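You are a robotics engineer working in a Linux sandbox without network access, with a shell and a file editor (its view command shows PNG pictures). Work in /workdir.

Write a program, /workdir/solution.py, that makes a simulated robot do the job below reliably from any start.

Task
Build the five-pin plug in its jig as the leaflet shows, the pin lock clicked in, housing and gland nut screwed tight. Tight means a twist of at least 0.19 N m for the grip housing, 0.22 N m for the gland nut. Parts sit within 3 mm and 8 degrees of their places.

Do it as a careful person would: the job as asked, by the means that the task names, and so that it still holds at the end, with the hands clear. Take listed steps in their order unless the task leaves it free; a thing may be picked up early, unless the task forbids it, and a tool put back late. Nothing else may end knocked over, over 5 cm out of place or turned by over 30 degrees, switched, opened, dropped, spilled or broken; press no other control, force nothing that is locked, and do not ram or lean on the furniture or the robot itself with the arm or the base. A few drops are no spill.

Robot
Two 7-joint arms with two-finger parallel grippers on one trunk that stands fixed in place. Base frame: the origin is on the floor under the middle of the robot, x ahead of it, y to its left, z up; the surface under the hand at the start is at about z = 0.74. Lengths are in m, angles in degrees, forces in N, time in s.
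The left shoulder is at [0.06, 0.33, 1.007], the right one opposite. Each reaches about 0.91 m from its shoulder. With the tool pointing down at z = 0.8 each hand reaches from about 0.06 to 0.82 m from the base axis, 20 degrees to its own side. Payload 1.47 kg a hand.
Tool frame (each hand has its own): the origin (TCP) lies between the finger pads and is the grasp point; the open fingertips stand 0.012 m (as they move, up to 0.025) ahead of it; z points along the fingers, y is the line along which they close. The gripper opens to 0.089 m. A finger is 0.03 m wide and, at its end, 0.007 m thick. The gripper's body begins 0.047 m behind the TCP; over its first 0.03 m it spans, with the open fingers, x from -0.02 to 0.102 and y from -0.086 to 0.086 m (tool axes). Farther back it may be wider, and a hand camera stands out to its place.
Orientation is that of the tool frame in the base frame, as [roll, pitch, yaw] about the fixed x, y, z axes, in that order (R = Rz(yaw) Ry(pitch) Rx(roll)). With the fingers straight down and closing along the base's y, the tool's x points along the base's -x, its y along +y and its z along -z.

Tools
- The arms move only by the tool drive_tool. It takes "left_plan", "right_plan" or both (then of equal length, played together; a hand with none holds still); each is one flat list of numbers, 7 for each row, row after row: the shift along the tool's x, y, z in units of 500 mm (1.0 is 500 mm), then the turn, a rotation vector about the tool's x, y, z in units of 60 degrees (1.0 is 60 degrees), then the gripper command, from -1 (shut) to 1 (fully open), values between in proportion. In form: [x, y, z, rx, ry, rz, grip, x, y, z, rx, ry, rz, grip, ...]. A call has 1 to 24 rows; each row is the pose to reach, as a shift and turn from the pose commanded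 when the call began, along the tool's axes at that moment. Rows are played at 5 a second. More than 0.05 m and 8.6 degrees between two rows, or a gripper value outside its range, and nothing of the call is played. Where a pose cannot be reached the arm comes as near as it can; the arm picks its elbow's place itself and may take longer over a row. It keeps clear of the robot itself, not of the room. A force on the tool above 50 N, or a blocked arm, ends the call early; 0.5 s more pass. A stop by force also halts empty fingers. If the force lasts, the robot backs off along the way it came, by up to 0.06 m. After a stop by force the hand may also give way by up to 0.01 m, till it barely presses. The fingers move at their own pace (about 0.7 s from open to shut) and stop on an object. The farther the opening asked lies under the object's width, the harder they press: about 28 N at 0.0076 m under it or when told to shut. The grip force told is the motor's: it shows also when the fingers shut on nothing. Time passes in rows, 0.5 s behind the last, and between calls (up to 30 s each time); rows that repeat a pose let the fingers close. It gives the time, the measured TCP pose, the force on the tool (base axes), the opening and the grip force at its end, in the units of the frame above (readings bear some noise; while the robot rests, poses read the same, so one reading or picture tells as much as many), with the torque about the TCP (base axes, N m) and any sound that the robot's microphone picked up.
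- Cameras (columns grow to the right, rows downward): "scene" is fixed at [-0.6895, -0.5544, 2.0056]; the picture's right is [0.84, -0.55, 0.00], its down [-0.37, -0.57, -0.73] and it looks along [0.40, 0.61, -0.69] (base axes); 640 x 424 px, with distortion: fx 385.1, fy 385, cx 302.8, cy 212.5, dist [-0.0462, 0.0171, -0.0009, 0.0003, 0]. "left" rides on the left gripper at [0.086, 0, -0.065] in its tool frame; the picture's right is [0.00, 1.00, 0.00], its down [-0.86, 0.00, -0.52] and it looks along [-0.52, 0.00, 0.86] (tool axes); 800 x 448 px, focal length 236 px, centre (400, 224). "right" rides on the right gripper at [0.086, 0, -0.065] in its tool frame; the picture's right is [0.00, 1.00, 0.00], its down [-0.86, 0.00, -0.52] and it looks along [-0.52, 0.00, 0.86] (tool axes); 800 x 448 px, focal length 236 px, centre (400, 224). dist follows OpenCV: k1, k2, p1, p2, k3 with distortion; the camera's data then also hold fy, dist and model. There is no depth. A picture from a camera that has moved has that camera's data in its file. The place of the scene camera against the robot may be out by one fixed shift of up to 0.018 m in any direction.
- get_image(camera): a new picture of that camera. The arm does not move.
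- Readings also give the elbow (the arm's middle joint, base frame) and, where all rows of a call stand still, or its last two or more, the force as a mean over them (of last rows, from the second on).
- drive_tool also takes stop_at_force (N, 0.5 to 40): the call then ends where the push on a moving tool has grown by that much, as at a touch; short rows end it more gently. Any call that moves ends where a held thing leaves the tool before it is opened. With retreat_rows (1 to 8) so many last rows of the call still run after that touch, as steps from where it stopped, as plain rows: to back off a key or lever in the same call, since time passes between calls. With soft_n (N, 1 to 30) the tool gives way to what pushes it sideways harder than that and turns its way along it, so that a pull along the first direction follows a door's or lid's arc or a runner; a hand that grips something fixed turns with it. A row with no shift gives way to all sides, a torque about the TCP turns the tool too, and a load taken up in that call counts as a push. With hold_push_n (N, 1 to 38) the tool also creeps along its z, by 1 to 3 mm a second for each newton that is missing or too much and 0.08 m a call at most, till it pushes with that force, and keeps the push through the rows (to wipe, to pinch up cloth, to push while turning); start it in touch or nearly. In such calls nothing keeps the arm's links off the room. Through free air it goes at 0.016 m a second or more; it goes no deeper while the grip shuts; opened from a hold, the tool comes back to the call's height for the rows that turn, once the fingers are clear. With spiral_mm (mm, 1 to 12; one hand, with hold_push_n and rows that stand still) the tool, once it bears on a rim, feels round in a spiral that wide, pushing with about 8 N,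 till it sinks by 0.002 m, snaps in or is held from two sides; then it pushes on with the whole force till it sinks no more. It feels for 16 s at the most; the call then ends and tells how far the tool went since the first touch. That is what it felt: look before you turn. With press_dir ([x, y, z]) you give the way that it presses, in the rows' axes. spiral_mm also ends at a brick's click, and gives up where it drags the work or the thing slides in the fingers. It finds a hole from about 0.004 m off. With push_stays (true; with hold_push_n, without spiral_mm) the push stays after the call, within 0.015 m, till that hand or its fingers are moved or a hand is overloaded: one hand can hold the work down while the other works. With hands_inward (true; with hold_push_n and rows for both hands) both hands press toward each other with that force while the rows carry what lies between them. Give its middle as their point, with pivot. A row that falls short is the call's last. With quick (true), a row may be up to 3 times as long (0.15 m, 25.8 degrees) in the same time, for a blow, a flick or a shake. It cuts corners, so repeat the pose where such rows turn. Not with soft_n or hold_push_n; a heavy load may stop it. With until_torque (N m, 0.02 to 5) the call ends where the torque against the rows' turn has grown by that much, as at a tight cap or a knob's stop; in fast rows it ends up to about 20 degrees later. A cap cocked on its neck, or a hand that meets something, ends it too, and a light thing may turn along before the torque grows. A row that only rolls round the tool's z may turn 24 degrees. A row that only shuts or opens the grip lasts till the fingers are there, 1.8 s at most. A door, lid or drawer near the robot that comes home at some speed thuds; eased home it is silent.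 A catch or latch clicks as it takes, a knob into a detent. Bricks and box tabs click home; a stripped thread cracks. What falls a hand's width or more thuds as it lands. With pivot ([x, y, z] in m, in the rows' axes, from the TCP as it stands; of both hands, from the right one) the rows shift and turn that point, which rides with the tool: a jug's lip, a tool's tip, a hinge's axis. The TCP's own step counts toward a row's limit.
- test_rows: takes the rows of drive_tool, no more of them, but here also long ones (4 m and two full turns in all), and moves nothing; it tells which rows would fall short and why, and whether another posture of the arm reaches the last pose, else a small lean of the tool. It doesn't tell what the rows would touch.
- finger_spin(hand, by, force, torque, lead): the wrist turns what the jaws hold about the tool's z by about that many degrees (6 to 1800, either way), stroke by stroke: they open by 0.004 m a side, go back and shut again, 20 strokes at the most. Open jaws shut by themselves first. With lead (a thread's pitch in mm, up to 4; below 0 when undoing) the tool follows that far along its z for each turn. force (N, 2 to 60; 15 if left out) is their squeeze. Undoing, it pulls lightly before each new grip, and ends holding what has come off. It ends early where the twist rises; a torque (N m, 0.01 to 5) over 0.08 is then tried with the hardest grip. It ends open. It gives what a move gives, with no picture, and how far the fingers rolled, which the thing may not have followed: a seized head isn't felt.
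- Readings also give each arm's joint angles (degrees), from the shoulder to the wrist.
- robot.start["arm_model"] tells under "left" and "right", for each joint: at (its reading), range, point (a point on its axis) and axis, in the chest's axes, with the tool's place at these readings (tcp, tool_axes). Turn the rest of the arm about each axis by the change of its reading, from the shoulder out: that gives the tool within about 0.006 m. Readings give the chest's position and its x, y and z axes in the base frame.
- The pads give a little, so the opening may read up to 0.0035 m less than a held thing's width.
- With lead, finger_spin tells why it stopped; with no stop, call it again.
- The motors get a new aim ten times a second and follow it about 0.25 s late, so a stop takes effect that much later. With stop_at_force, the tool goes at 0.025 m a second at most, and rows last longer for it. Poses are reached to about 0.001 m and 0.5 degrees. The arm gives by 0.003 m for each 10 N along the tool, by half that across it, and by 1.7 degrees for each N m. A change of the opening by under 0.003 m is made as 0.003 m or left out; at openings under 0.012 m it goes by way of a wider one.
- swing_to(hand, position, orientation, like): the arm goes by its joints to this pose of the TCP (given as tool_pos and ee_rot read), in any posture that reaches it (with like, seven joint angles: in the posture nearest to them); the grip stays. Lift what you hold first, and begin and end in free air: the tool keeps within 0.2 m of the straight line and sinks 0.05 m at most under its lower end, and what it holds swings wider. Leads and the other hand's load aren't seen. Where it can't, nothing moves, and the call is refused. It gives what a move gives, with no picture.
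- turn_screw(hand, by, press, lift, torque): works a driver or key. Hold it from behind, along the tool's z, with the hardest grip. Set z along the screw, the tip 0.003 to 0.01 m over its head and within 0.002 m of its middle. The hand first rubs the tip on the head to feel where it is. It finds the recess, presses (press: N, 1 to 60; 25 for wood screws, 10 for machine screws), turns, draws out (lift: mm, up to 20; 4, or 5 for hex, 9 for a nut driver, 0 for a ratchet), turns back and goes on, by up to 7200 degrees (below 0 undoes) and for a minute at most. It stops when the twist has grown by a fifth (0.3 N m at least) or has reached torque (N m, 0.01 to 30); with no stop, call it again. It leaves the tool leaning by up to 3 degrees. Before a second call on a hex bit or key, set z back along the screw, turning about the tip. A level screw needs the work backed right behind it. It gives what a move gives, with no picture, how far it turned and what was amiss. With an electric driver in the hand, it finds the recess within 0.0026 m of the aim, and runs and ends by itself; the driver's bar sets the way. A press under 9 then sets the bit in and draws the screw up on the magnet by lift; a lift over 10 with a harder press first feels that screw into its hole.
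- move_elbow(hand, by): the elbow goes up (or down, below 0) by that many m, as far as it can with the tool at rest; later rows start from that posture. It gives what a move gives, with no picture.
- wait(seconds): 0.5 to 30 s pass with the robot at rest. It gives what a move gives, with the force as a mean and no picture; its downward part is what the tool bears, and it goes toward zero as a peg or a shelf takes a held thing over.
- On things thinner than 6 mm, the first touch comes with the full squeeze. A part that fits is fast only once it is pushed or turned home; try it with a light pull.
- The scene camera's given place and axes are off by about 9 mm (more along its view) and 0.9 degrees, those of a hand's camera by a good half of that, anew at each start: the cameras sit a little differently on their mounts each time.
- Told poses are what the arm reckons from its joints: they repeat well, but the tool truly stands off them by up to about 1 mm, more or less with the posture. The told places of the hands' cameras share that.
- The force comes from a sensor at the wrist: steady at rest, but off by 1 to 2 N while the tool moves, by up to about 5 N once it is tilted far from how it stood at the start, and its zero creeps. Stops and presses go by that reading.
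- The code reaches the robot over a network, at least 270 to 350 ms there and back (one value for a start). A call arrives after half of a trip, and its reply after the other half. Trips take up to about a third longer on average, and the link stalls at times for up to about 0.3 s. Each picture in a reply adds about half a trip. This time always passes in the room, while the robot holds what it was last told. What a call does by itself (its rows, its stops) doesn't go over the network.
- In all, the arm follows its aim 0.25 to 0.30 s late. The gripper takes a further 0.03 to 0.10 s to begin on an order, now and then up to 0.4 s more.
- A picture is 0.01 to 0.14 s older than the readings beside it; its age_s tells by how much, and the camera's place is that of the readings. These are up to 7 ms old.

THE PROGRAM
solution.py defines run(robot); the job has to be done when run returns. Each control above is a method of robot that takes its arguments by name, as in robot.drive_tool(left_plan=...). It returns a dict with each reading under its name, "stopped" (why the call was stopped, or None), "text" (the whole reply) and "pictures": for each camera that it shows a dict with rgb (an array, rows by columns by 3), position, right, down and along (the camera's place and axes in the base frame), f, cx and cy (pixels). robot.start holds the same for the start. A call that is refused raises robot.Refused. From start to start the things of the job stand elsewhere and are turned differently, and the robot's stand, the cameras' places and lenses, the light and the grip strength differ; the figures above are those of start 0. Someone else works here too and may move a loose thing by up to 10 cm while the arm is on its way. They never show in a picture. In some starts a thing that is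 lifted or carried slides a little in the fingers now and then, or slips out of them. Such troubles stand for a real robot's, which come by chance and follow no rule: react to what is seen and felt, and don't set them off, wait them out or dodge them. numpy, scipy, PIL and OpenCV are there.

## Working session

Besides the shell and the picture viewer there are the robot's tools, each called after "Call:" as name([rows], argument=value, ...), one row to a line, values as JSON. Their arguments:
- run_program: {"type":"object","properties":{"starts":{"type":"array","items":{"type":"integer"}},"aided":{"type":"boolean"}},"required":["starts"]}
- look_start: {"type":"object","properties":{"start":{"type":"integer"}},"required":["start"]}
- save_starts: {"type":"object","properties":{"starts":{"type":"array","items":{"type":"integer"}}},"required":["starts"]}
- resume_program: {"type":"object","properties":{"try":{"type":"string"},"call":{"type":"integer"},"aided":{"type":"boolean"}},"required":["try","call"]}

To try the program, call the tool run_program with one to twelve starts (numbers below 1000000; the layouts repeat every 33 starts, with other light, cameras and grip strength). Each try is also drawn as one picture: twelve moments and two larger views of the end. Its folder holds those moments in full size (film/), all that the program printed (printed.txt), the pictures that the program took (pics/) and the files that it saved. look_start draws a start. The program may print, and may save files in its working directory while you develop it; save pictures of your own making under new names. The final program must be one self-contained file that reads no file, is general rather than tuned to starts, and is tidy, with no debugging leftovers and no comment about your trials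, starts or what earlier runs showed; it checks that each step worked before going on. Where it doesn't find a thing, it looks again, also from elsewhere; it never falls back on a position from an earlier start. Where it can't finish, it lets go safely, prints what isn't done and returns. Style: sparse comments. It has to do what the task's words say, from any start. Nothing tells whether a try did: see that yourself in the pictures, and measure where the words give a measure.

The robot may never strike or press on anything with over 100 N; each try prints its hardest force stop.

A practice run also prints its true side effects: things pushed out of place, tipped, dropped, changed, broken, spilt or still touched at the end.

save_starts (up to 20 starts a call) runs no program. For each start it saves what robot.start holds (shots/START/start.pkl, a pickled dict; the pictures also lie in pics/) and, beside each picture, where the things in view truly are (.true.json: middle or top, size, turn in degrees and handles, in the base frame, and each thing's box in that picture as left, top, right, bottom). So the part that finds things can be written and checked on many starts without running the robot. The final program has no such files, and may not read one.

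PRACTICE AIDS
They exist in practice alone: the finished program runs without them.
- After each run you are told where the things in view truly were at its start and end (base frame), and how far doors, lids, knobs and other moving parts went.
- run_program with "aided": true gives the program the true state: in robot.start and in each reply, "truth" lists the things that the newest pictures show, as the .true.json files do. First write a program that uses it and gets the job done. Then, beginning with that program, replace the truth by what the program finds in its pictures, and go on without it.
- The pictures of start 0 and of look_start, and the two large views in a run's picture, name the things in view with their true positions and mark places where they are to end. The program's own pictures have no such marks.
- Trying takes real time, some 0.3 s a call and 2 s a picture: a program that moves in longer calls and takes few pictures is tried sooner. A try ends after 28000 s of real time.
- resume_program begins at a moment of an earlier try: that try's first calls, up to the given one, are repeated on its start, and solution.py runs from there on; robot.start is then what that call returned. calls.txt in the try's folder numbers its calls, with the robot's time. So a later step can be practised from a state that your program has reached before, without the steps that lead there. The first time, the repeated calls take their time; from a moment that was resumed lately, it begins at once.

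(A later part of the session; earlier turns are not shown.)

```bash
cd /workdir && cat src/e_plan.py src/d_arm.py
```

```text
# ---------------------------------------------------------------- choosing poses

YAWS = np.arange(0, 360, 10.0)
HOVER = 45.0


class Grasp(NamedTuple):
    """A way at which an arm takes a part; taken is the point of the part's axis between the pads."""
    arm: Arm
    way: np.ndarray
    width: float
    opening: float
    taken: np.ndarray
    cost: float


class Goal:
    """Where a part's foot is to go; key: where its x (if lying, its axis) has to point; lift: the room needed above."""

    def __init__(self, foot, key=None, tilt=0.0, lift=25.0, pitch_limit=72.0):
        self.foot, self.key, self.tilt, self.lift, self.pitch_limit = foot, key, tilt, lift, pitch_limit

    def ways(self, held, yaws=YAWS):
        """The ways that bring a part, held like this, to the goal."""
        upright, ways = np.degrees(np.arctan2(-held[0, 2], -held[2, 2])), []
        for pitch in {wrap(upright - self.tilt), wrap(upright + self.tilt)}:
            if self.key is not None:
                yaws = [self.key - bearing(tool_axes(0, pitch) @ held[:3, 2 if self.tilt else 0])]
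            ways.append(ways_at(self.foot - tool_axes(yaws, pitch) @ held[:3, 3], yaws, pitch))
        return np.vstack(ways)

    def way_near(self, held, near):
        way = min(self.ways(held, [near[3]]), key=lambda way: abs(wrap(way[4] - near[4])))
        way[3] = near[3] + wrap(way[3] - near[3])
        return way


def rate(arm, ways, body, bench, lifts, skip=None, least=2.5):
    """A cost for coming down to each way from above; infinite where reach or room is wanting."""
    strain = np.max([arm.strain(raised(ways, lift)) for lift in lifts], axis=0)
    cost = np.where(strain <= 1, 8 * strain ** 2 + 0.01 * abs(arm.posture(ways)[3]), np.inf)
    gap = np.full(len(ways), 20.0)
    for lift in lifts:
        alive = np.flatnonzero(np.isfinite(cost) & (gap > least))
        gap[alive] = np.minimum(gap[alive], bench.clearance(raised(ways[alive], lift), body, skip)[0])
    lowest = (axes_of(ways)[:, 2] @ body.T - 10 * (body[:, 2] < -42)).min(1) + ways[:, 2] - TABLE
    return np.where((gap > least) & (lowest > 0), cost + 0.08 * (20 - gap) ** 2, np.inf)


def grasp_ways(shape, pose, zone, low, tight):
    """The ways at which the pads take enough of a zone without reaching below low, their costs and its width."""
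    axis, lying = pose[:3, 2], 8 < tilt_of(pose) < 170
    heights = np.linspace(max(zone[0], low + 1), zone[1], 30)
    width, length = 2 * shape.radius_at(heights).max(), np.ptp(heights)
    choices = YAWS, np.arange(-45, 46, 5), [0], [0]
    if lying:
        choices = (bearing(axis) + np.array([0, 180]), np.arange(-70, 71, 5), (0, 8, -8, 16, -16, 25, -25),
                   (0, 7, 14, -12))
    yaws, pitches, rolls, slides = combinations(*choices)
    axes, up, tip = tool_axes(yaws, pitches, rolls), -tool_axes(yaws, 0, rolls)[..., 2], fingertip(width)
    places = apply(pose, np.outer(heights.mean() + slides, UP)) - axes[..., 2] * (tip - min(length / 2, 13))
    corners = axes @ combinations((-15, 15), (-width / 2 - 14, width / 2 + 14), [tip])
    places += np.maximum(low - (places - pose[:3, 3]) @ axis - (axis @ corners).min(1), 0)[:, None] * axis
    places += up / up[:, 2:] * np.maximum(TABLE + 2 - places[:, 2] - corners[:, 2].min(1), 0)[:, None]
    core = (apply(pose, np.outer(heights, UP)) - places[:, None]) @ axes
    taken = ((abs(core[..., 0]) < 15) & (core[..., 2] < tip)).mean(1) * length
    usable = taken > 4
    for lift in (0, 10, 20, 32):
        gap = 2 if tight else 4 if lift else 2.5
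        x, y, z = np.moveaxis((apply(pose, shape.skin) - (places + lift * up)[:, None]) @ axes, -1, 0)
        usable &= ~(((abs(x) < 17) & (z < tip + 1) & (abs(y) > width / 2 + gap)) | ((abs(x) < 24) & (z < -38))).any(1)
    if shape is SHELL and tilt_of(pose) < 20:
        usable &= abs(axes[..., 1] @ pose[:3, 0]) < 0.75
    cost = np.maximum(10 - taken, 0) + 0.1 * abs(pitches) + 1.0 * abs(rolls) + 0.8 * abs(slides)
    cost += 0 if lying else 0.5 * np.maximum(abs(pitches) - 30, 0)
    order = [i for i in np.argsort(cost) if usable[i]]
    return ways_at(places, yaws, pitches, rolls)[order], cost[order], width


def choose_grasp(arms, bench, part, pose, goal, final=False):
    """The best grasp with which some hand can take a part and bring it to the goal (final: in the plug), or None."""
    shape, best, limit = part.shape, None, np.inf
    low = shape.low if final else -99 if goal.tilt else 2
    for tight, zone in itertools.product((False, True), [shape.zone] + ([] if final else shape.other_zones)):
        if tight and best:
            break
        all_ways, fitness, width = grasp_ways(shape, pose, zone, low, tight)
        opening, least = (width + 5, 1.0) if tight else (width + (10 if width < 20 else 14), 2.5)
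        fitness, body, known = fitness + 15 * (zone != shape.zone) + 30 * tight, hand_points(opening), {}
        for start, arm in itertools.product(range(0, len(fitness), 120), arms):
            if fitness[start] >= limit:
                break
            ways = arm.unwound(all_ways[start:start + 120])
            costs = fitness[start:start + 120] + rate(arm, ways, body, bench, (0, 20, HOVER), part, least)
            for cost, way in sorted(zip(costs, ways), key=first):
                if cost >= limit:
                    break
                held = np.linalg.inv(tool_frame(way)) @ pose
                kind = arm, *np.round(held[[0, 2], 2], 1), *way[3 if goal.key is not None else 4:]
                if kind not in known:
                    there, more = choose_place(arm, bench, part, held, width, goal)
                    known[kind] = more + (1.0 if final else 0.1) * abs(there[4])
                if cost + known[kind] < limit:
                    limit = cost + known[kind]
                    best = Grasp(arm, way, width, opening, UP * np.mean(zone), limit)
    return best


def choose_place(arm, bench, part, held, width, goal):
    ways = arm.unwound(goal.ways(held))
    costs, alive = np.full(len(ways), np.inf), abs(ways[:, 4]) <= goal.pitch_limit
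    costs[alive] = rate(arm, ways[alive], hand_points(width + 12), bench, (0, goal.lift), part, least=0.5)
    costs += 0.01 * abs(ways[:, 3] - arm.way[3]) if arm.load else 0
    return ways[costs.argmin()], costs.min()


def viewpoint(arm, bench, point, yaws, skip=None, pitch=0.0, distance=90.0):
    """A way from which the camera has a clear, close view of a point, as near as can be to one of the yaws."""
    all_yaws, pitches = combinations(YAWS, (-20, -10, 0, 10, 20, 30))
    aim = np.array([8, 0, distance])
    ways = arm.unwound(ways_at(point - tool_axes(all_yaws, pitches) @ aim, all_yaws, pitches))
    sight = np.linspace(arm.mount[:3, 3], aim, 12)[:-2]
    costs = rate(arm, ways, np.vstack([hand_points(arm.opening), sight]), bench, (0,), skip, least=8)
    costs += 0.3 * abs(wrap(all_yaws[:, None] - yaws)).min(1) + 0.3 * abs(pitches - pitch)
    costs += 0.02 * abs(ways[:, 3] - arm.way[3]) + 0.02 * abs(ways[:, 3] - np.mean(yaws))
    if not np.isfinite(costs.min()):
        raise Trouble(f'the {arm.side} hand has no place to look from')
    return ways[costs.argmin()]


def choose_push(arms, bench, part):
    """A hand and two ways between which its shut fingers sweep a part toward the open, or None."""
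    skin, shifts = apply(bench.things[part], part.shape.skin), np.arange(0, 210, 12.0)
    best, body, middle = (np.inf, None), hand_points(0), skin.mean(0)
    yaws, pitches, sides, backs = combinations((0, 90, 180, 270), (0, 8, -8, 20, -20), (0, 9, -9, 15, -15), (21, 36))
    for angle in bearing(bench.rack[:3, 0]) + np.arange(0, 360, 15.0):
        ahead = heading(angle)
        room = np.array([bench.gaps(skin + shift * ahead, part) for shift in shifts]).clip(max=30)
        passable = np.minimum.accumulate(room.min(1)) > min(room[0].min(), 0) - 3
        gain, length = max(zip(passable * (shifts > 40) * (room.mean(1) - room[0].mean() - 0.04 * shifts), shifts))
        if gain <= 0:
            continue
        rear = ((skin - middle) @ ahead).min()
        places = middle + np.outer(rear - backs, ahead) + np.outer(sides, heading(angle + 90))
        axes = tool_axes(angle + yaws, pitches)
        places[:, 2] = TABLE + 2 + 15 * abs(axes[:, 2, 0])
        stroke, shares = ways_at(np.outer(backs + length - 13, ahead)), np.linspace(0, 1, int(length / 20) + 2)[1:]
        for arm in arms:
            starts = arm.unwound(ways_at(places - fingertip(0) * axes[..., 2], angle + yaws, pitches))
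            costs = 0.2 * (abs(pitches) + abs(sides) + backs) - 4 * gain
            costs += rate(arm, starts, body, bench, (0, 20, HOVER), least=1.5)
            for share in shares:
                alive = np.isfinite(costs)
                costs[alive] += rate(arm, (starts + share * stroke)[alive], body, bench, (0,), part, 1.5) / len(shares)
            i = costs.argmin()
            best = min(best, (costs[i], (arm, starts[i], starts[i] + stroke[i])), key=first)
    return best[1]


def search_pattern(step):
    """Rounds of offsets along the tool's level x and y and about z, the likeliest first."""
    near = [(0, 0, 0), (1, 0, 0), (-1, 0, 0), (0, 1, 0), (0, -1, 0)]
    far = [(0, 0, 0)] + [(*(0.6 + 0.45 * i ** 0.5) * heading(137.5 * i)[:2], (2, -2, 0)[i % 3]) for i in range(14)]
    return [np.array(offsets) * [step, step, 1] for offsets in (near, far[:8], far[:1] + far[8:])]


# ---------------------------------------------------------------- moving

class Link:
    """The robot and its latest readings."""

    def __init__(self, robot):
        self.robot, self.state, self.snapped = robot, robot.start, False

    def call(self, control, **arguments):
        try:
            reply = getattr(self.robot, control)(**arguments)
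        except self.robot.Refused as refusal:
            raise Trouble(f'{control} was refused: {refusal}')
        if 'left_tool_pos' in reply:
            self.state = reply
        self.snapped |= 'snap' in (reply.get('heard') or '')
        return reply


class Arm:
    def __init__(self, link, side):
        self.link, self.side, self.sign = link, side, 1 if side == 'left' else -1
        start = link.robot.start
        self.shoulder = 1000 * (np.array(start['chest position']) + start['arm_model'][side]['point'][0])
        self.told_mount = frame(turn(y=-31.15) @ turn(z=90), (86, 0, -64.1))
        self.mount, self.offsets, self.gain = self.told_mount, [], np.ones(3, np.float32)
        self.asked, self.load, self.parked = 88.7, None, False
        self.aim = self.pose

    def read(self, name):
        return np.array(self.link.state[f'{self.side}_{name}'], float)

    @property
    def opening(self):
        return 1000 * float(self.read('width'))

    @property
    def pose(self):
        axes = Rotation.from_euler('xyz', self.read('ee_rot'), degrees=True).as_matrix()
        return frame(axes, 1000 * self.read('tool_pos'))

    @property
    def way(self):
        pose = self.pose
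        yaw, roll, pitch = Rotation.from_matrix(pose[:3, :3] @ tool_axes(0.0).T).as_euler('ZXY', degrees=True)
        way = ways_at(pose[:3, 3], yaw, -pitch, roll if abs(roll) > 2 else 0)
        way[3] += 360 * np.round((self.sign * self.read('joint angles')[6] - self.posture(way)[3]) / 360)
        return way

    def posture(self, ways):
        """With the elbow up: the shoulder-to-wrist distance and the angles of the three wrist joints."""
        axes = axes_of(ways)
        x, z = axes[..., 0], axes[..., 2]
        flange = ways[..., :3] - 247 * z - self.shoulder
        forearm = unit(flange)
        for _ in range(5):
            out = unit(forearm - (forearm * z).sum(-1, keepdims=True) * z)
            wrist = flange - 76 * out
            stretch = np.linalg.norm(wrist, axis=-1)
            inner = np.arccos(np.clip((stretch ** 2 + 351.2 ** 2 - 297.7 ** 2) / (702.4 * stretch), -1, 1))
            rise = (np.arcsin(wrist[..., 2] / stretch) - inner - np.radians(12.75))[..., None]
            forearm = np.cos(rise) * heading(bearing(wrist)) + np.sin(rise) * UP
        twist = angle_between(unit(np.cross(forearm, z)), heading(bearing(wrist) + 90))
        bend = angle_between(forearm, z)
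        roll = np.degrees(np.arctan2((np.cross(x, out) * z).sum(-1), (x * out).sum(-1)))
        plain = ways[..., 3] - bearing(wrist) + 180
        return stretch, twist, bend, plain + wrap(roll - plain)

    def unwound(self, ways):
        """The same poses, with the yaw at which the last joint is within half a turn."""
        return ways - ways_at((0, 0, 0), 360 * np.round(self.posture(ways)[3] / 360))

    def strain(self, ways):
        """Grows toward 1 as the arm nears one of its limits."""
        stretch, twist, bend, roll = self.posture(ways)
        excess = [(stretch - 644) / 25, (260 - stretch) / 50, (twist - 115) / 40, (20 - bend) / 15, (bend - 140) / 30,
                  (abs(roll) - 167) / 20]
        return np.maximum(1 + np.max(excess, axis=0), 0)

    def reaches(self, ways):
        return self.strain(ways) < 1.14

    def body(self):
        points = hand_points(self.opening)
        return points if self.load is None else np.vstack([points, apply(self.load[1], self.load[0].shape.skin)])

    def reckon(self, slack):
        """Keeps the pose from which rows count (the last one asked for) in line with the readings."""
        pose = self.pose
        swing, shift = rotation_of(self.aim[:3, :3] @ pose[:3, :3].T), self.aim[:3, 3] - pose[:3, 3]
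        if abs(shift).max() > 4 or abs(swing).max() > 2:
            slack = 0
        swing, shift = np.clip(swing, -slack / 2, slack / 2), np.clip(shift, -slack, slack)
        self.aim = frame(turn(*swing) @ pose[:3, :3], pose[:3, 3] + shift)

    def drive(self, poses, **options):
        """Plays rows; true if a touch ended them as asked."""
        rows = []
        for step in np.linalg.inv(self.aim) @ poses:
            rows += [*step[:3, 3] / 500, *rotation_of(step[:3, :3]) / 60, self.asked / 44.35 - 1]
        options[self.side + '_plan'] = list(map(float, rows))
        reason = self.link.call('drive_tool', **options)['stopped'] or ''
        line, self.aim = unit(poses[-1][:3, 3] - self.aim[:3, 3]), poses[-1].copy()
        if reason:
            self.aim[:3, 3] += line * (line @ (self.pose[:3, 3] - self.aim[:3, 3]))
        self.reckon(4)
        if self.load is not None and ('left the tool' in reason or not self.holds()):
            part = self.load[0]
            self.release(self.opening + 10)
            raise Trouble(f'the {part.name} slipped out of the fingers')
        if reason and 'asked' not in reason and 'left the tool' not in reason:
            raise Trouble(f'the {self.side} hand was stopped: {reason}')
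        return 'asked' in reason

    def stay(self, count, **options):
        return self.drive([self.aim] * count, **options)

    def holds(self):
        return self.opening > 5 and self.read('grip_force') > 1.5

    def grip(self, opening):
        self.asked = float(np.clip(opening, 0, 88.7))
        self.stay(2)

    def release(self, opening):
        self.load = None
        self.grip(opening)

    def line(self, goal, step=35):
        ways = between(self.way, goal, step, 7.5)
        for part in np.array_split(ways, (len(ways) - 1) // 20 + 1):
            self.drive([tool_frame(way) for way in part])
            self.reckon(0.7)
            if self.miss(part[-1]) > 30:
                raise Trouble(f'the {self.side} arm does not reach its goal')
            if np.linalg.norm(self.read('force')) > 18:
                raise Trouble(f'the {self.side} hand met something')

    def miss(self, goal):
        error = self.way - goal
        return max(abs(error[:3]).max(), 1.5 * abs(wrap(error[3:])).max())

    def go(self, goal, within=2.0, step=35):
        """A straight move, corrected till the tool is there."""
        for attempt in range(4):
            if self.miss(goal) < within and (attempt or within > 1):
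                return
            self.line(goal, step)
        if self.miss(goal) > within + 1.5:
            raise Trouble(f'the {self.side} arm does not reach its goal')

    def rise(self, height):
        """Up by that much, or as far as the arm reaches."""
        ways = between(self.way, raised(self.way, height), 5, 5)
        count = np.argmin(np.r_[self.reaches(ways), False])
        if count:
            self.go(ways[count - 1], 4.0, 15)

    def withdraw(self, distance):
        way = self.way
        self.line(way - distance * ways_at(axes_of(way)[:, 2]), 15)

    def spin(self, angle, lead, torque):
        """Screws what stands between the jaws; true if it took the torque."""
        reason = self.link.call('finger_spin', hand=self.side, by=angle, lead=lead, torque=torque)['stopped'] or ''
        self.asked = self.opening
        self.reckon(0)
        return 'torque asked for' in reason

    def feel(self, goal, force, step=3.0):
        """A slow straight move that ends at a touch; true if there was one."""
        start = self.way
        ways = between(np.where(abs(goal - start) < 1, goal, start), goal, step, 3)
        return any(self.drive([tool_frame(way) for way in part], stop_at_force=force)
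                   for part in np.array_split(ways, (len(ways) - 1) // 22 + 1))

    def wiggle(self, way):
        """Presses down lightly while circling and twisting a little over a way."""
        way = np.r_[way[:2], self.way[2], way[3:]]
        rows = [way + ways_at(min(i / 2, 1.5) * heading(40 * i), 2.5 * np.sin(1.1 * i)) for i in range(20)] + [way]
        self.drive([tool_frame(row) for row in rows], hold_push_n=5, press_dir=(-self.aim[2, :3]).tolist())
        self.reckon(0)

    def waypoints(self, start, goal, many):
        """Poses above and behind the two ends; if many, also beside them."""
        nodes, top = [start, goal], max(start[2], goal[2])
        for end in (start, goal):
            heights = [top + lift for lift in (-40, 0, 30, 65, 110, 170)]
            heights += [end[2] + lift for lift in (15, 40, 80)] if many else []
            inward = bearing(self.shoulder - end[:3])
            moves = [(0, 0), (70, 0), (170, 0)]
            moves += itertools.product((60, 140), (-90, -50, 50, 90)) if many else []
            for z, (back, swing) in itertools.product(heights, moves):
                place = np.r_[end[:2], z] + back * heading(inward + swing)
                nodes.append(ways_at(place, *end[3:]))
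                if abs(end[4:]).max() > 12:
                    nodes.append(ways_at(place, end[3]))
        return np.array(nodes)

    def route(self, goal, bench, many=False):
        """The shortest clear path to the goal by way of some waypoints."""
        start, body = self.way, self.body()
        nodes = self.waypoints(start, goal, many)
        gaps, heights = bench.clearance(nodes, body)
        margin, headroom = min(12, gaps[:2].min() - 1), min(20, heights[:2].min() - 1)
        strains = self.strain(nodes)
        usable = np.flatnonzero((gaps > margin) & (heights > headroom) & (strains <= 1))
        lengths = np.linalg.norm((nodes[:, None] - nodes) * [1, 1, 1, 0.6, 0.6, 0.6], axis=-1)

        def clear(a, b):
            ways = between(nodes[a], nodes[b], 10, 5)
            if self.strain(ways).max() > max(1.1, strains[a] + 0.05):
                return False
            gap, height = bench.clearance(ways, body)
            away = np.minimum(*(np.hypot(*(ways - end)[:, :2].T) for end in (start, goal)))
            wanted = np.minimum(margin + away / 3, 12), np.minimum(headroom + away, 20 if self.load else 80)
            return (gap > wanted[0]).all() and (height > wanted[1]).all()

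        queue, done = [(0.0, 0.0, [0])], set()
        while queue:
            _, cost, path = heapq.heappop(queue)
            here = path[-1]
            if here in done or (len(path) > 1 and not clear(*path[-2:])):
                continue
            if here == 1:
                return nodes[path[1:]]
            done.add(here)
            for other in set(usable) - done:
                total = cost + lengths[here, other] + 25
                heapq.heappush(queue, (total + lengths[other, 1], total, path + [other]))
        if not many:
            return self.route(goal, bench, True)
        raise Trouble(f'no clear path for the {self.side} hand')

    def travel(self, goal, bench, within=2.0):
        self.parked = False
        for way in self.route(goal, bench):
            self.go(way, 5.0)
        self.go(goal, within)

    def park(self, bench=None):
        """Out to the side, with the elbow up and the wrist unwound."""
        if self.parked:
            return
        way = self.unwound(ways_at((360, 580 * self.sign, 1050), 180 + 40 * self.sign))
        if bench is not None:
            self.travel(way, bench, 5.0)
        if bench is None or abs(self.read('joint angles')[[2, 4]]).max() > 25:
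            self.link.call('swing_to', hand=self.side, position=list(way[:3] / 1000),
                           orientation=[180, 0, 40 * self.sign], like=[-40, 0, 0, 110, 0, 70, 0])
            self.reckon(0)
        self.parked = True

    def look(self):
        """A picture; the camera's told place gives the tool's pose more finely than the readings do."""
        picture = self.link.call('get_image', camera=self.side)['pictures'][self.side]
        axes = Rotation.from_matrix(np.array([picture['right'], picture['down'], picture['along']]).T).as_matrix()
        tool = frame(axes, 1000 * np.array(picture['position'])) @ np.linalg.inv(self.told_mount)
        self.offsets.append(self.pose[:3, 3] - tool[:3, 3])
        tool[:3, 3] += np.median(self.offsets[:12], axis=0)
        return View(self, picture, tool, self.opening)
```

```bash
cd /workdir && sed -n 290,316p src/f_job.py; cat src/b_shapes.py
```

```text
            toward = bearing(self.nearest(spot).shoulder - spot) + swing
            if tilt % 180 or not swing:
                pose = part.shape.resting(spot, tilt, toward)
                yield Goal(pose[:3, 3] + 11 * UP * part.is_pin, toward if tilt % 180 else None, tilt), pose

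    def direct_grasp(self, part, pose, arms):
        if tilt_of(pose) < 20 or part.is_pin:
            goal = part.goal(self.base_of(arms[0], part), part.lowest)
            return choose_grasp(arms, self.bench, part, pose, goal, final=True)

    def plan(self, part, arms, aside):
        """A grasp and where to put the part down (None if it goes straight into the plug), or None."""
        pose = self.bench.things[part]
        direct = None if aside else self.direct_grasp(part, pose, arms)
        if direct and (direct.cost < 45 or part in self.set_down or part.is_pin):
            return direct, None
        tilts = sorted(part.shape.rests + (() if part.is_pin else part.shape.leans))
        tilts = [tilt for tilt in tilts if tilt == 0 or (tilt < 180 and tilt_of(pose) > 20)]
        best = np.inf, direct and (direct, None)
        for goal, rest in self.resting_goals(part, pose[:3, 3], tilts):
            grasp = choose_grasp(arms, self.bench, part, pose, goal)
            if grasp:
                after = 0 if aside or goal.tilt < 45 else self.cost_of_raising(part, rest)
                best = min(best, (after, (grasp, goal)), key=first)
                if after < 25:
                    break
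        return best[1]


# ---------------------------------------------------------------- the things

class Shape:
    """A turned body: (radius, height) outlines, further visible circles and lines, and how it is gripped.

    rests: tilts at which it can lie; leans: tilts from which it sinks to the nearest of these; zones: heights
    between which the pads can take it, the first for putting it in; low: how near its foot the fingers may come then.
    """

    def __init__(self, name, colour, outer, inner=(), holes=(), lines=(), rests=(0,), leans=(), zones=((0, 0),), low=0):
        self.name, self.colour, self.rests, self.leans, self.low = name, colour, rests, leans, low
        self.zone, *self.other_zones = zones
        self.outer, self.inner = np.array(outer, float), np.array(inner, float).reshape(-1, 2)
        self.holes, self.lines = holes, lines
        self.radius, self.height = self.outer.max(0)
        self.middle = UP * self.height / 2
        self.rings = np.array([circle(r, z) for r, z in self.outer])
        heights = np.r_[self.outer[:, 1], np.arange(5, self.height, 9)]
        self.skin = np.vstack([circle(self.radius_at(z), z, 14) for z in heights])

    def radius_at(self, z):
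        return np.interp(z, self.outer[:, 1] + 1e-3 * np.arange(len(self.outer)), self.outer[:, 0])

    def distance(self, points):
        r, z = np.hypot(points[..., 0], points[..., 1]), points[..., 2]
        best = np.full(r.shape, np.inf)
        for (r0, z0), (r1, z1) in zip(self.outer, self.outer[1:]):
            if z1 > z0:
                out, over = r - np.interp(z, [z0, z1], [r0, r1]), np.maximum(z0 - z, z - z1)
                gap = np.hypot(np.maximum(out, 0), np.maximum(over, 0)) + np.minimum(np.maximum(out, over), 0)
                best = np.minimum(best, gap)
        return best

    def contains(self, points):
        r, z = np.hypot(points[..., 0], points[..., 1]), points[..., 2]
        bore = np.interp(z, self.inner[:, 1], self.inner[:, 0], 0, 0) if len(self.inner) else 0
        return (z > 0.05) & (z < self.height - 0.05) & (r < self.radius_at(z) - 0.1) & (r > bore + 0.1)

    def resting(self, middle, tilt=0.0, toward=0.0):
        axes = turn(z=toward) @ turn(y=tilt)
        origin = np.r_[middle[:2], 0] - axes @ self.middle
        origin[2] = TABLE - (self.outer[:, 1] * axes[2, 2] - self.outer[:, 0] * abs(np.sin(np.radians(tilt)))).min()
        return frame(axes, origin)

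    def edges(self, eye, keyed):
        """Points and directions of the edges that show from eye."""
        rims = [(r, z, np.zeros(3)) for r, z in np.vstack([self.outer, self.inner])] + list(self.holes if keyed else ())
        points, along = [], []
        for r, z, centre in rims:
            ring = circle(1, 0, int(np.clip(2.5 * r, 14, 60)))
            points.append(centre + r * ring + z * UP)
            along.append(np.cross(UP, ring))
        lines = list(self.lines if keyed else ())
        for (r0, z0), (r1, z1) in zip(self.outer, self.outer[1:]):
            if z1 - z0 > 4:
                cosine = (r0 + (r1 - r0) * (eye[2] - z0) / (z1 - z0)) / max(np.hypot(*eye[:2]), 1e-6)
                for sign in (-1, 1) if abs(cosine) < 1 else ():
                    out = heading(bearing(eye) + sign * np.degrees(np.arccos(cosine)))
                    lines.append((r0 * out + z0 * UP, r1 * out + z1 * UP))
        for a, b in lines:
            run = np.linspace(a, b, int(np.linalg.norm(np.subtract(a, b)) / 3) + 3)[1:-1]
            points.append(run)
            along.append(np.tile(unit(np.subtract(b, a)), (len(run), 1)))
        points, along = np.vstack(points), np.vstack(along)
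        rays = points[:, None] + unit(eye - points)[:, None] * np.geomspace(1.2, 110, 45)[:, None]
        shown = ~self.contains(rays).any(1)
        return points[shown], along[shown]


def rectangle(x, y, z):
    corners = [np.array(c, float) for c in ((x, y, z), (-x, y, z), (-x, -y, z), (x, -y, z))]
    return list(zip(corners, corners[1:] + corners[:1]))


PIN_CIRCLE = 15 * heading(72.0 * np.arange(5))
JIG = Shape('jig', 'dark', [(45.5, 12), (45.5, 34)], [(32.3, 12), (32.3, 32.5), (33.8, 34)],
            lines=rectangle(55, 65, 12))
SHELL = Shape('front shell', 'red', [(31.5, 0), (31.5, 50), (26.3, 50), (26.3, 68)], [(24, 58), (24, 68)],
              holes=[(4.7, 58, c) for c in PIN_CIRCLE[1:]] + [(5.3, 58, PIN_CIRCLE[0]), (8, 58, PIN_CIRCLE[0])],
              rests=(0, 90, 180), zones=((32, 49.5), (2, 20), (51, 68)), low=31)
EARTH = Shape('earth pin', 'brass', [(3.5, 0), (3.5, 55), (7.5, 55), (7.5, 57.5), (6, 57.5), (6, 79)],
              [(4, 62), (4, 79)], rests=(86,), leans=(60,), zones=((64, 79), (25, 50), (2, 25)), low=48)
PIN = Shape('brass pin', 'brass', [(2.5, 0), (2.5, 50), (6.25, 50), (6.25, 52.5), (5, 52.5), (5, 74)],
            [(2.7, 60), (2.7, 74)], rests=(86,), leans=(60,), zones=((59, 74), (25, 45), (2, 25)), low=44)
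LOCK = Shape('pin lock', 'dark', [(23.8, 0), (23.8, 5), (6, 5), (6, 39)],
             holes=[(5.2, 5, c) for c in PIN_CIRCLE[1:]] + [(6.4, 5, PIN_CIRCLE[0]), (8.6, 5, PIN_CIRCLE[0])],
             rests=(0, 117.6), leans=(40,), zones=((14, 39), (0, 5)), low=23)
HOUSING = Shape('grip housing', 'white', [(30.6, 0), (30.6, 30), (25.1, 42), (22.7, 78), (16.4, 85.4), (16.4, 105)],
                [(27.7, 0), (27.7, 20), (12.7, 85), (12.7, 105)],
                rests=(99.4, 0, 180), zones=((52, 78), (4, 29), (87, 105)), low=30)
SEAL = Shape('cord seal', 'dark', [(12, 0), (12, 20.5)], [(6.3, 0), (6.3, 20.5)],
             rests=(0, 90), zones=((3, 20.5),), low=10.5)
RING = Shape('clamp ring', 'brass', [(15.6, 0), (15.6, 14)], [(13.5, 0), (12.3, 1.4), (12.3, 14)],
             rests=(0, 90), zones=((3, 14),), low=2)
NUT = Shape('gland nut', 'red', [(21, 0), (21, 26.5), (17, 32)], [(17, 0), (17, 26), (9.25, 28), (9.25, 32)],
            rests=(0, 90, 180), zones=((4, 26),), low=3)


class Bench:
    """What the hands have to keep clear of; things holds the pose of each part that is known and not in a hand."""

    def __init__(self, jig, rack, leaflet):
        self.jig, self.rack, self.leaflet = jig, rack, leaflet
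        self.things = {}

    def gaps(self, points, skip=None):
        """The distance of each point from all but the table; exact only when near."""
        sheet = unapply(self.leaflet, points)
        face = sheet @ unit(np.array([-265.0, 0, 140]))
        gaps = np.maximum(box_distance(sheet, (0, -212, -50), (195, 212, 267)), face)
        blocks = [(self.jig, 90, lambda p: np.minimum(JIG.distance(p), box_distance(p, (-55, -65, 0), (55, 65, 12)))),
                  (self.rack, 105, lambda p: np.minimum(box_distance(p, (-14, -78, 0), (14, 78, 36)),
                                                        box_distance(p, (-20, -98, 0), (20, 98, 8))))]
        blocks += [(pose, np.hypot(part.shape.radius, part.shape.height), part.shape.distance)
                   for part, pose in self.things.items() if part is not skip]
        for pose, size, distance in blocks:
            near = ((points - pose[:3, 3]) ** 2).sum(-1) < (size + 30) ** 2
            gaps[near] = np.minimum(gaps[near], distance(unapply(pose, points[near])))
        return gaps

    def clearance(self, ways, body, skip=None):
        """For each way, how far the body's points keep from the things and from the table."""
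        points = body @ axes_of(ways).transpose(0, 2, 1) + ways[:, None, :3]
        return self.gaps(points, skip).min(1), points[..., 2].min(1) - TABLE
```

```bash
cd /workdir && cat src/a_geometry.py; cat lab.py; cat lg.sh ev.sh ev2.sh; cat devrun.py; cat v/stub.py
```

```text
"""Builds the five-pin plug in its jig. Lengths are in mm, angles in degrees, forces in N.

A "way" is a tool pose (x, y, z, yaw, pitch, roll); without roll the fingers close along a level line.
A part's frame has its origin at the foot, z along the axis and x toward the rib or green mark.
"""
import heapq
import itertools
from contextlib import suppress
from functools import partial
from typing import NamedTuple

import cv2
import numpy as np
from scipy.optimize import least_squares
from scipy.spatial.transform import Rotation

TABLE = 740.0
UP = np.array([0, 0, 1.0])


class Trouble(Exception):
    pass


# ---------------------------------------------------------------- geometry

def turn(x=0.0, y=0.0, z=0.0):
    return Rotation.from_rotvec([x, y, z], degrees=True).as_matrix()


def rotation_of(axes):
    return Rotation.from_matrix(axes).as_rotvec(degrees=True)


def frame(axes=np.eye(3), origin=(0, 0, 0)):
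    pose = np.eye(4)
    pose[:3, :3], pose[:3, 3] = axes, origin
    return pose


def apply(pose, points):
    return points @ pose[:3, :3].T + pose[:3, 3]


def unapply(pose, points):
    return (points - pose[:3, 3]) @ pose[:3, :3]


def unit(v):
    return v / np.maximum(np.linalg.norm(v, axis=-1, keepdims=True), 1e-9)


def wrap(angle):
    return (angle + 180) % 360 - 180


def bearing(v):
    return np.degrees(np.arctan2(v[..., 1], v[..., 0]))


def heading(angle):
    a = np.radians(angle)
    return np.stack([np.cos(a), np.sin(a), 0 * a], -1)


def angle_between(a, b):
    return np.degrees(np.arccos(np.clip((a * b).sum(-1), -1, 1)))


def tilt_of(pose):
    return angle_between(pose[:3, 2], UP)


def ways_at(points, yaw=0.0, pitch=0.0, roll=0.0):
    return np.stack(np.broadcast_arrays(*np.moveaxis(np.asarray(points, float), -1, 0), yaw, pitch, roll), -1)


def tool_axes(yaw, pitch=0.0, roll=0.0):
    """At yaw 0 the camera is on the robot's side and a positive pitch points the fingers away from it."""
    yaw, pitch, roll = np.broadcast_arrays(yaw, pitch, roll)
    ahead, a, b = heading(yaw), np.radians(pitch)[..., None], np.radians(roll)[..., None]
    up = np.cos(b) * UP - np.sin(b) * heading(yaw + 90)
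    x, z = -np.cos(a) * ahead - np.sin(a) * up, np.sin(a) * ahead - np.cos(a) * up
    return np.stack([x, np.cross(z, x), z], -1)


def axes_of(ways):
    return tool_axes(*np.moveaxis(ways[..., 3:], -1, 0))


def tool_frame(way):
    return frame(axes_of(way), way[:3])


def raised(ways, height):
    """Higher by that much, square to the line along which the fingers close."""
    return ways - height * ways_at(tool_axes(ways[..., 3], 0, ways[..., 5])[..., 2])


def between(a, b, step, swing):
    """Ways from a to b, without a."""
    count = max(np.linalg.norm((b - a)[:3]) / step, np.linalg.norm((b - a)[3:]) / swing)
    return np.linspace(a, b, int(count) + 2)[1:]


def combinations(*choices):
    return np.array(list(itertools.product(*choices))).T


def box_distance(points, low, high):
    gap = np.maximum(np.subtract(low, points), points - high)
    return np.linalg.norm(np.maximum(gap, 0), axis=-1) + np.minimum(gap.max(-1), 0)


def box_points(low, high, step):
    ticks = [np.linspace(a, b, int(abs(b - a) / step) + 2) for a, b in zip(low, high)]
    points = np.stack(np.meshgrid(*ticks), -1).reshape(-1, 3)
    return points[((points == low) | (points == high)).any(1)]


def circle(radius, z, count=24, centre=(0, 0, 0)):
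    return radius * heading((np.arange(count) + 0.5) * 360 / count) + z * UP + centre


# ---------------------------------------------------------------- the hand

def fingertip(opening):
    """How far the fingertips stand ahead of the TCP."""
    return float(np.interp(opening, [22, 45, 67, 89], [24.5, 22.5, 18.5, 12.2]))


def finger_boxes(opening):
    tip, y = fingertip(opening), opening / 2
    knuckle, level = np.interp(opening, [0, 44, 89], [52, 72, 86]), np.interp(opening, [0, 44, 89], [-34, -42, -47])
    boxes = [((-15, y, tip - 5), (15, y + 8, tip)), ((-15, y, tip - 45), (15, y + 14, tip - 5)),
             ((-8, y, level), (8, (y + 14 + knuckle) / 2, tip - 42)), ((-8, y, -90), (8, knuckle, level))]
    return boxes + [((a[0], -b[1], a[2]), (b[0], -a[1], b[2])) for a, b in boxes]


HAND_BOXES = [((-20, -52, -85), (20, 52, -43)), ((-38, -48, -190), (38, 48, -85)),
              ((-58, -16, -118), (-38, 16, -82)), ((80, -22, -100), (110, 22, -60)),
              ((38, -16, -130), (95, 16, -88))]
BODY_POINTS = np.vstack([box_points(*box, 22) for box in HAND_BOXES] + [circle(65, z, 10) for z in (-195, -240, -285)])


def hand_points(opening):
    return np.vstack([box_points(*box, 8 if box[1][0] > 10 else 18) for box in finger_boxes(opening)] + [BODY_POINTS])
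import sys,glob,pickle,types,json,time
sys.path.insert(0,'/workdir')
src=''.join(open(f).read() for f in sorted(glob.glob('/workdir/src/[a-z]_*.py')))
open('/tmp/core_all.py','w').write(src)
exec(compile(src,'/tmp/core_all.py','exec'))
from mont import mont
np.set_printoptions(precision=2,suppress=True,linewidth=200)
CN=Rotation.from_matrix(np.array([[0,1,0],[-0.8558,0,-0.5173],[-0.5173,0,0.8558]]).T).as_matrix()
M0=frame(CN,[86,0,-64.1])
NAMES={'front shell':SHELL,'pin lock':LOCK,'grip housing':HOUSING,'cord seal':SEAL,'clamp ring':RING,'gland nut':NUT,'brass pin':PIN,'green-banded earth pin':EARTH}
def true_pose(t):
    s=NAMES[t['name']]; c=np.array(t['centre'])*1e3
    R=turn(z=t['yaw'])@turn(y=t['tilt']) if t['tilt']>20 else turn(z=t['yaw']-90)
    if s is SHELL and t['tilt']<20: c=c-2*R[:,0]
    return frame(R,c-R@s.middle)
def load(path):
    D=pickle.load(open(path+'/log.pkl','rb'))
    arms={h:types.SimpleNamespace(mount=M0.copy(),gain=np.ones(3,np.float32),side=h) for h in('left','right')}
    V=[]
    for e in D['log']:
        p=e['pic']; h=e['side']
        C=Rotation.from_matrix(np.array([p['right'],p['down'],p['along']]).T).as_matrix()
        tool=frame(C,np.array(p['position'])*1e3)@np.linalg.inv(M0)
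        v=View(arms[h],p,tool,e['state'][h+'_width']*1e3); v.tag=e['tag']; v.truth=e['truth']; v.rgb=p['rgb']; v.state=e['state']; V.append(v)
    return V
def truths(V):
    T={}
    for v in V:
        for t in v.truth or []:
            if t['name']!='brass pin': T[t['name']]=t
    return T
def labels(v):
    im=np.full(v.rgb.shape,90,np.uint8)
    for k,c in (('teal',(110,110,0)),('white',(255,255,255)),('dark',(0,0,0)),('red',(0,0,255)),('brass',(0,220,255))): im[v.masks[k]]=c
    im[~v.free]=im[~v.free]//2+np.uint8([100,0,100])
    return im
def overlay(v,shape,pose,size=400,floor=0,margin=10,meas=False):
    P,px,n,s=v.measure(shape,pose,1.5,floor); uv=v.project(apply(pose,P))
    al=v.project(apply(pose,shape.rings)).reshape(-1,2); al=np.vstack([al,uv])
    lo,hi=al.min(0)-margin,al.max(0)+margin; c=(lo+hi)/2; k=size/max(hi-lo)
    A=np.array([[k,0,size/2-k*c[0]],[0,k,size/2-k*c[1]]])
    im=cv2.warpAffine(v.rgb[:,:,::-1].copy(),A,(size,size),flags=cv2.INTER_CUBIC); im=(255*(im/255.)**0.7).astype(np.uint8)
    e=((uv-px)*n).sum(1)
    for p,ok in zip(uv,(s>4)&(abs(e)<0.8)): cv2.circle(im,tuple(np.round((A@np.r_[p,1])*16).astype(int)),16,(255,80,0) if ok and shape.colour in('white','brass') else (0,255,255) if ok else (255,0,255),-1,cv2.LINE_AA,4)
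    return im[::-1,::-1].copy()
def calib(views,jig):
    seeds=[];use=[]
    for v in views:
        g=locate([v],JIG,jig[:3,3])
        if g and g[0][0]>0.5:
            p,q=fit([v],JIG,frame(jig[:3,:3],g[0][1][:3,3]),reaches=(6,4,3,2))
            if q>0.4: seeds.append(p); use.append(v)
    p,q=fit(use,JIG,jig,seeds=seeds,reaches=(2,2,1.5))
    return p,q,len(use)
def crop(v,p,r=45,size=400):
    p=np.array(p,float); c=v.project(p); d=np.linalg.norm(v.camera[:3,3]-p); k=size/(2*r*v.focal/d)
    A=np.array([[k,0,size/2-k*c[0]],[0,k,size/2-k*c[1]]])
    im=cv2.warpAffine(v.rgb[:,:,::-1].copy(),A,(size,size),flags=cv2.INTER_CUBIC); return (255*(im/255.)**0.6).astype(np.uint8)[::-1,::-1]
def sheet(ims,cols,name='v/m.png'):
    ims=list(ims)+[0*ims[0]]*(-len(ims)%cols)
    cv2.imwrite(name,np.vstack([np.hstack(ims[i:i+cols]) for i in range(0,len(ims),cols)]))
def loadm(path):
    V=load(path); D=pickle.load(open(path+'/log.pkl','rb'))
    for v,e in zip(V,D['log']):
        v.arm.mount=e['mount']@np.linalg.inv(Arm_told)@Arm_told; v.tool=v.tool@M0@np.linalg.inv(Arm_told); v.tool[:3,3]+=e['offset']; v.renew(); v.fits=e.get('fits',[]); v.on_plug=e.get('on_plug')
    return V
Arm_told=frame(turn(y=-31.15) @ turn(z=90), (86, 0, -64.1))
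def loadp(path):
    """views from the pics of a plain run, calibrated anew"""
    from PIL import Image
    arms={h:types.SimpleNamespace(mount=Arm_told.copy(),gain=np.ones(3,np.float32),side=h) for h in('left','right')}; V={}
    for f in sorted(glob.glob(path+'/pics/*.json')):
        n,h=f.split('/')[-1][:-5].split('_')
        if n=='000' or h=='scene': continue
        p=json.load(open(f)); p['rgb']=np.array(Image.open(f[:-4]+'png').convert('RGB'))
        C=Rotation.from_matrix(np.array([p['right'],p['down'],p['along']]).T).as_matrix()
        v=View(arms[h],p,frame(C,np.array(p['position'])*1e3)@np.linalg.inv(Arm_told),70); v.rgb=p['rgb']; V[int(n)]=v
    return V
class Log:
    """lazy views of a dev run"""
    def __init__(s,run):
        s.E=pickle.load(open(f'/workdir/runs/{run}/log.pkl','rb'))['log']; s.c={}
        s.arms={h:types.SimpleNamespace(mount=None,gain=np.ones(3,np.float32),side=h) for h in('left','right')}
    def __len__(s): return len(s.E)
    def __getitem__(s,i):
        if i not in s.c:
            e=s.E[i]; p=e['pic']; a=s.arms[e['side']]; a.mount=e['mount']
            C=Rotation.from_matrix(np.array([p['right'],p['down'],p['along']]).T).as_matrix()
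            tool=frame(C,np.array(p['position'])*1e3)@np.linalg.inv(Arm_told); tool[:3,3]+=e['offset']
            v=View(a,p,tool,e['state'][e['side']+'_width']*1e3); v.tag,v.truth,v.rgb,v.fits,v.on_plug=e['tag'],e['truth'],p['rgb'],e.get('fits',[]),e.get('on_plug')
            if len(s.c)>25: s.c.pop(next(iter(s.c)))
            s.c[i]=v
        return s.c[i]
    def near(s,p,lo,hi,n=2):
        c=sorted((np.linalg.norm(np.array(e['pic']['position'])*1e3-p),i) for i,e in enumerate(s.E) if lo<=i<hi)
        return [i for _,i in c[:n+6] if s[i].sample(s[i].free,np.array([p]))[0]][:n]
#!/bin/bash
# lg.sh run from-pattern nlines [grep-v pattern]
awk -v p="$2" '$0~p{f=1} f' runs/$1/dev.txt | sed 's/ q[-0-9,]*//; s/stopped in row [0-9]* ([a-z]* hand): //; s/; the commanded.*//; s/.stop_at_force.: /saf/; s/ key0.0//; s/np.float64//' | tr -s ' ' | grep -v -E "${4:-^$}" | cut -c1-190 | head -$3
#!/bin/bash
# events of runs
for r in runs/$1*; do echo "== $r $(grep -c TOUCH $r/dev.txt) touches; picks $(grep -c '> t.* pick' $r/dev.txt); $(tail -1 $r/dev.txt)"; grep -E "slid=True|!!!|Error|Trouble|NOT PLACED|> t.* survey|heard" $r/dev.txt | sed 's/ key0.0//g; s/truetilt/tt/g; s/ q[-0-9,]*//' | grep -v "hold_push.*snap" | tr -s ' ' | cut -c1-200 | head -${2:-14}; done
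#!/bin/bash
for r in runs/$1*; do echo "== $r $(tail -1 $r/dev.txt)"; grep -E "!!!|Error" $r/dev.txt | grep -v "slipped out" | sed 's/!!! //; s/While putting in the [a-z ]*: /> /' | tr -s ' ' | uniq -c | sed 's/^ *1 //; s/^ *//' | tr '\n' ';' | sed 's/;INJECT/\nINJECT/g; s/LANDED [a-z ]*/→/g; s/INJECT //g' | cut -c1-260; echo; done
"""dev wrapper: runs the core with logging"""
import sys,time,traceback,pickle
sys.path.insert(0,'/workdir')
import lab
from lab import *
from hook import Spy
LOG=open('dev.txt','w',buffering=1)
quiet=None
ORDER=[FRONT_SHELL,*PINS,PIN_LOCK,GRIP_HOUSING,CORD_SEAL,CLAMP_RING,GLAND_NUT]
def log(*a): print(*a,file=LOG)
def run(robot,patch=None):
    spy=Spy(robot); job=Job(spy)
    def tnow(): return spy.last['time']
    def pr(*a):
        log('!!!',*a)
        if sys.exc_info()[0] not in (None,Trouble): log(traceback.format_exc()); print(traceback.format_exc()[-150:]); raise SystemExit
    lab.print=pr
    def truth_err(shape,pose):
        tr=spy.log[-1]['truth'] if spy.log else None
        if not tr: return ''
        c=[(np.linalg.norm(apply(true_pose(t),shape.middle)-apply(pose,shape.middle)),t) for t in tr if t['name']==shape.name.replace('earth','green-banded earth')]
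        if not c: return 'no truth'
        t=min(c,key=first)[1]; tp=true_pose(t)
        k=wrap(bearing(pose[:3,0])-bearing(tp[:3,0])) if shape.holes and t['tilt']<20 else wrap(bearing(pose[:3,2])-t['yaw']) if 30<t['tilt']<150 else 0
        return f"err{np.round(apply(pose,shape.middle)-apply(tp,shape.middle),1)} key{k:.1f} truetilt {t['tilt']}"
    oc=Link.call
    def call(s,control,**kw):
        r=oc(s,control,**kw)
        if control!='get_image':
            h=kw.get('hand') or ('left' if 'left_plan' in kw else 'right')
            opts={k:v for k,v in kw.items() if not k.endswith('_plan') and k not in('hand','position','orientation','like')}
            extra={k:v for k,v in r.items() if not k.startswith(('left','right','chest','stopped')) and k not in('text','time','truth','pictures','stopped')}
            a=job.arms[h=='right']
            log(f"      . t{r['time']} {h[0]} {control[:5]} n{len(kw.get(h+'_plan',[]))//7} {opts or ''} {np.round(a.way,1)} F{r[h+'_force']} Mz{r[h+'_moment'][2]} w{a.opening:.1f} g{r[h+'_grip_force']} q{','.join(str(round(x)) for x in r[h+'_joint angles'])} {extra or ''} {(r['stopped'] or '').replace('the force on the tool changed by as much as was asked','TOUCH')[:110]}")
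        return r
    Link.call=call
    of=lab.fit
    def fit_(views,shape,pose,*a,**kw):
        p,s=of(views,shape,pose,*a,**kw)
        if quiet is not None: quiet.append(s)
        else: log(f"    fit {shape.name} v{len(views)} #{len(spy.log)-1} share {s:.2f} at {np.round(p[:3,3],1)} moved {np.round(apply(p,shape.middle)-apply(pose,shape.middle),1)} tilt {tilt_of(p):.1f} x{bearing(p[:3,0]):.1f}",truth_err(shape,p) if shape.name in NAMES or shape is EARTH else '')
        spy.log[-1].setdefault('fits',[]).append((shape.name,p,s,views[-1].camera,len(views)))
        return p,s
    lab.fit=fit_
    def trace(cls,name,show=lambda *a,**k:''):
        f=getattr(cls,name)
        def g(s,*a,**k):
            log(f"  > t{tnow()} {name} {show(s,*a,**k)}"); spy.tag=name
            return f(s,*a,**k)
        setattr(cls,name,g)
    for n in ('survey','calibrate','click_lock','tighten','sort_pins','recover','make_room'): trace(Job,n)
    trace(Job,'pick',lambda s,p,*a:f"{p.name} {np.round(s.bench.things[p][:3,3])} tilt {tilt_of(s.bench.things[p]):.0f}")
    trace(Job,'put_down',lambda s,arm,goals:f"{arm.load[0].name}")
    trace(Job,'put_in',lambda s,p:f"=========== {p.name}")
    trace(Job,'insert',lambda s,arm,p:p.name); trace(Job,'on_plug',lambda s,p,**k:p.name)
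    op=Job.on_plug
    def op_(s,p,**k):
        r=op(s,p,**k); spy.log[-1]['on_plug']=(ORDER.index(p),r,p in s.placed,p.seated(s.base_of(s.main,p)))
        log('  > ONPLUG',p.name,r,'placed' if p in s.placed else 'NOT PLACED'); return r
    Job.on_plug=op_
    oc2=View.coloured
    def col(s,*a):
        r=oc2(s,*a); log(f'    colour {r:.2f}'); return r
    View.coloured=col
    ob=lab.onto_brass
    def ob_(v,p,span):
        r=ob(v,p,span); log('    brass',len(v),len(p),r[0][:2],round(float(r[1]),2)); return r
    lab.onto_brass=ob_
    osm=lab.solve_mount
    def sm(t,sights,jig):
        m,j=osm(t,sights,jig); log('  > MOUNT',len(sights),(np.linalg.inv(t)@m)[:3,3],rotation_of((np.linalg.inv(t)@m)[:3,:3]),j[:3,3],round(bearing(j[:3,0]),2)); return m,j
    lab.solve_mount=sm
    oi=Job.in_hand
    def ih(s,arm,view):
        shape=arm.load[0].shape; before=truth_err(shape,view.tool@arm.load[1]); h0=arm.load[1]
        global quiet
        quiet=[]; r=oi(s,arm,view); sh,quiet=quiet,None
        r=bool(np.linalg.norm(apply(arm.load[1],shape.middle)-apply(h0,shape.middle))>1.5)
        log(f"  > INHAND {shape.name} slid={r} before {before}",f"after {truth_err(shape,view.tool@arm.load[1])} d{np.round(apply(arm.load[1],shape.middle)-apply(h0,shape.middle),1)} r{rotation_of(arm.load[1][:3,:3]@h0[:3,:3].T)[1]:.1f} shares {sh[0]:.2f} {max(sh[1:]):.2f}")
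        return r
    Job.in_hand=ih
    og=lab.choose_grasp
    def cg(arms,bench,p,pose,goal,*a,**k):
        t=time.time(); g=og(arms,bench,p,pose,goal,*a,**k)
        if g: log(f"    grasp {p.name}:",g and (g.arm.side,np.round(g.way,1),round(g.cost,1),np.round(goal.foot),goal.tilt),f'{time.time()-t:.1f}s')
        return g
    lab.choose_grasp=cg
    if patch: patch(job,spy,log)
    t0=time.time()
    try: job.run()
    except SystemExit: pass
    except Exception: log(traceback.format_exc()); print(traceback.format_exc()[-200:])
    for a in job.arms:
        d=np.linalg.inv(a.told_mount)@a.mount; log('mount',a.side,d[:3,3],Rotation.from_matrix(d[:3,:3]).as_rotvec(degrees=True),np.median(a.offsets[:12],axis=0) if a.offsets else '')
    log('real',round(time.time()-t0))
    for e in spy.log: e['mount']=job.arms[e['side']=='right'].mount; e['offset']=np.median(job.arms[e['side']=='right'].offsets[:12] or [np.zeros(3)],axis=0)
    spy.save()
import sys; sys.path.insert(0,'/workdir')
from devrun import run
```

```bash
cd /workdir && ls runs/048_start118; grep -n "recover\|While\|inject\|drop" runs/048_start118/dev.txt | head -20; head -30 runs/048_start118/printed.txt
```

```text
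calls.txt
dev.txt
film
film.png
log.pkl
pics
printed.txt
solution.py
146:!!! While putting in the front shell: the front shell slipped out of the fingers
147:  > t129.1 recover 
269:!!! While putting in the front shell: the fingers met something above the front shell
270:  > t223.6 recover 
392:!!! While putting in the front shell: the fingers met something above the front shell
393:  > t321.9 recover 
512:!!! While putting in the front shell: the fingers met something above the front shell
513:  > t418.0 recover 
633:!!! While putting in the front shell: the fingers met something above the front shell
634:  > t512.5 recover 
753:!!! While putting in the front shell: the fingers met something above the front shell
754:  > t604.7 recover 
875:!!! While putting in the front shell: the fingers met something above the front shell
876:  > t698.7 recover 
995:!!! While putting in the front shell: the fingers met something above the front shell
998:  > t789.0 recover 
```

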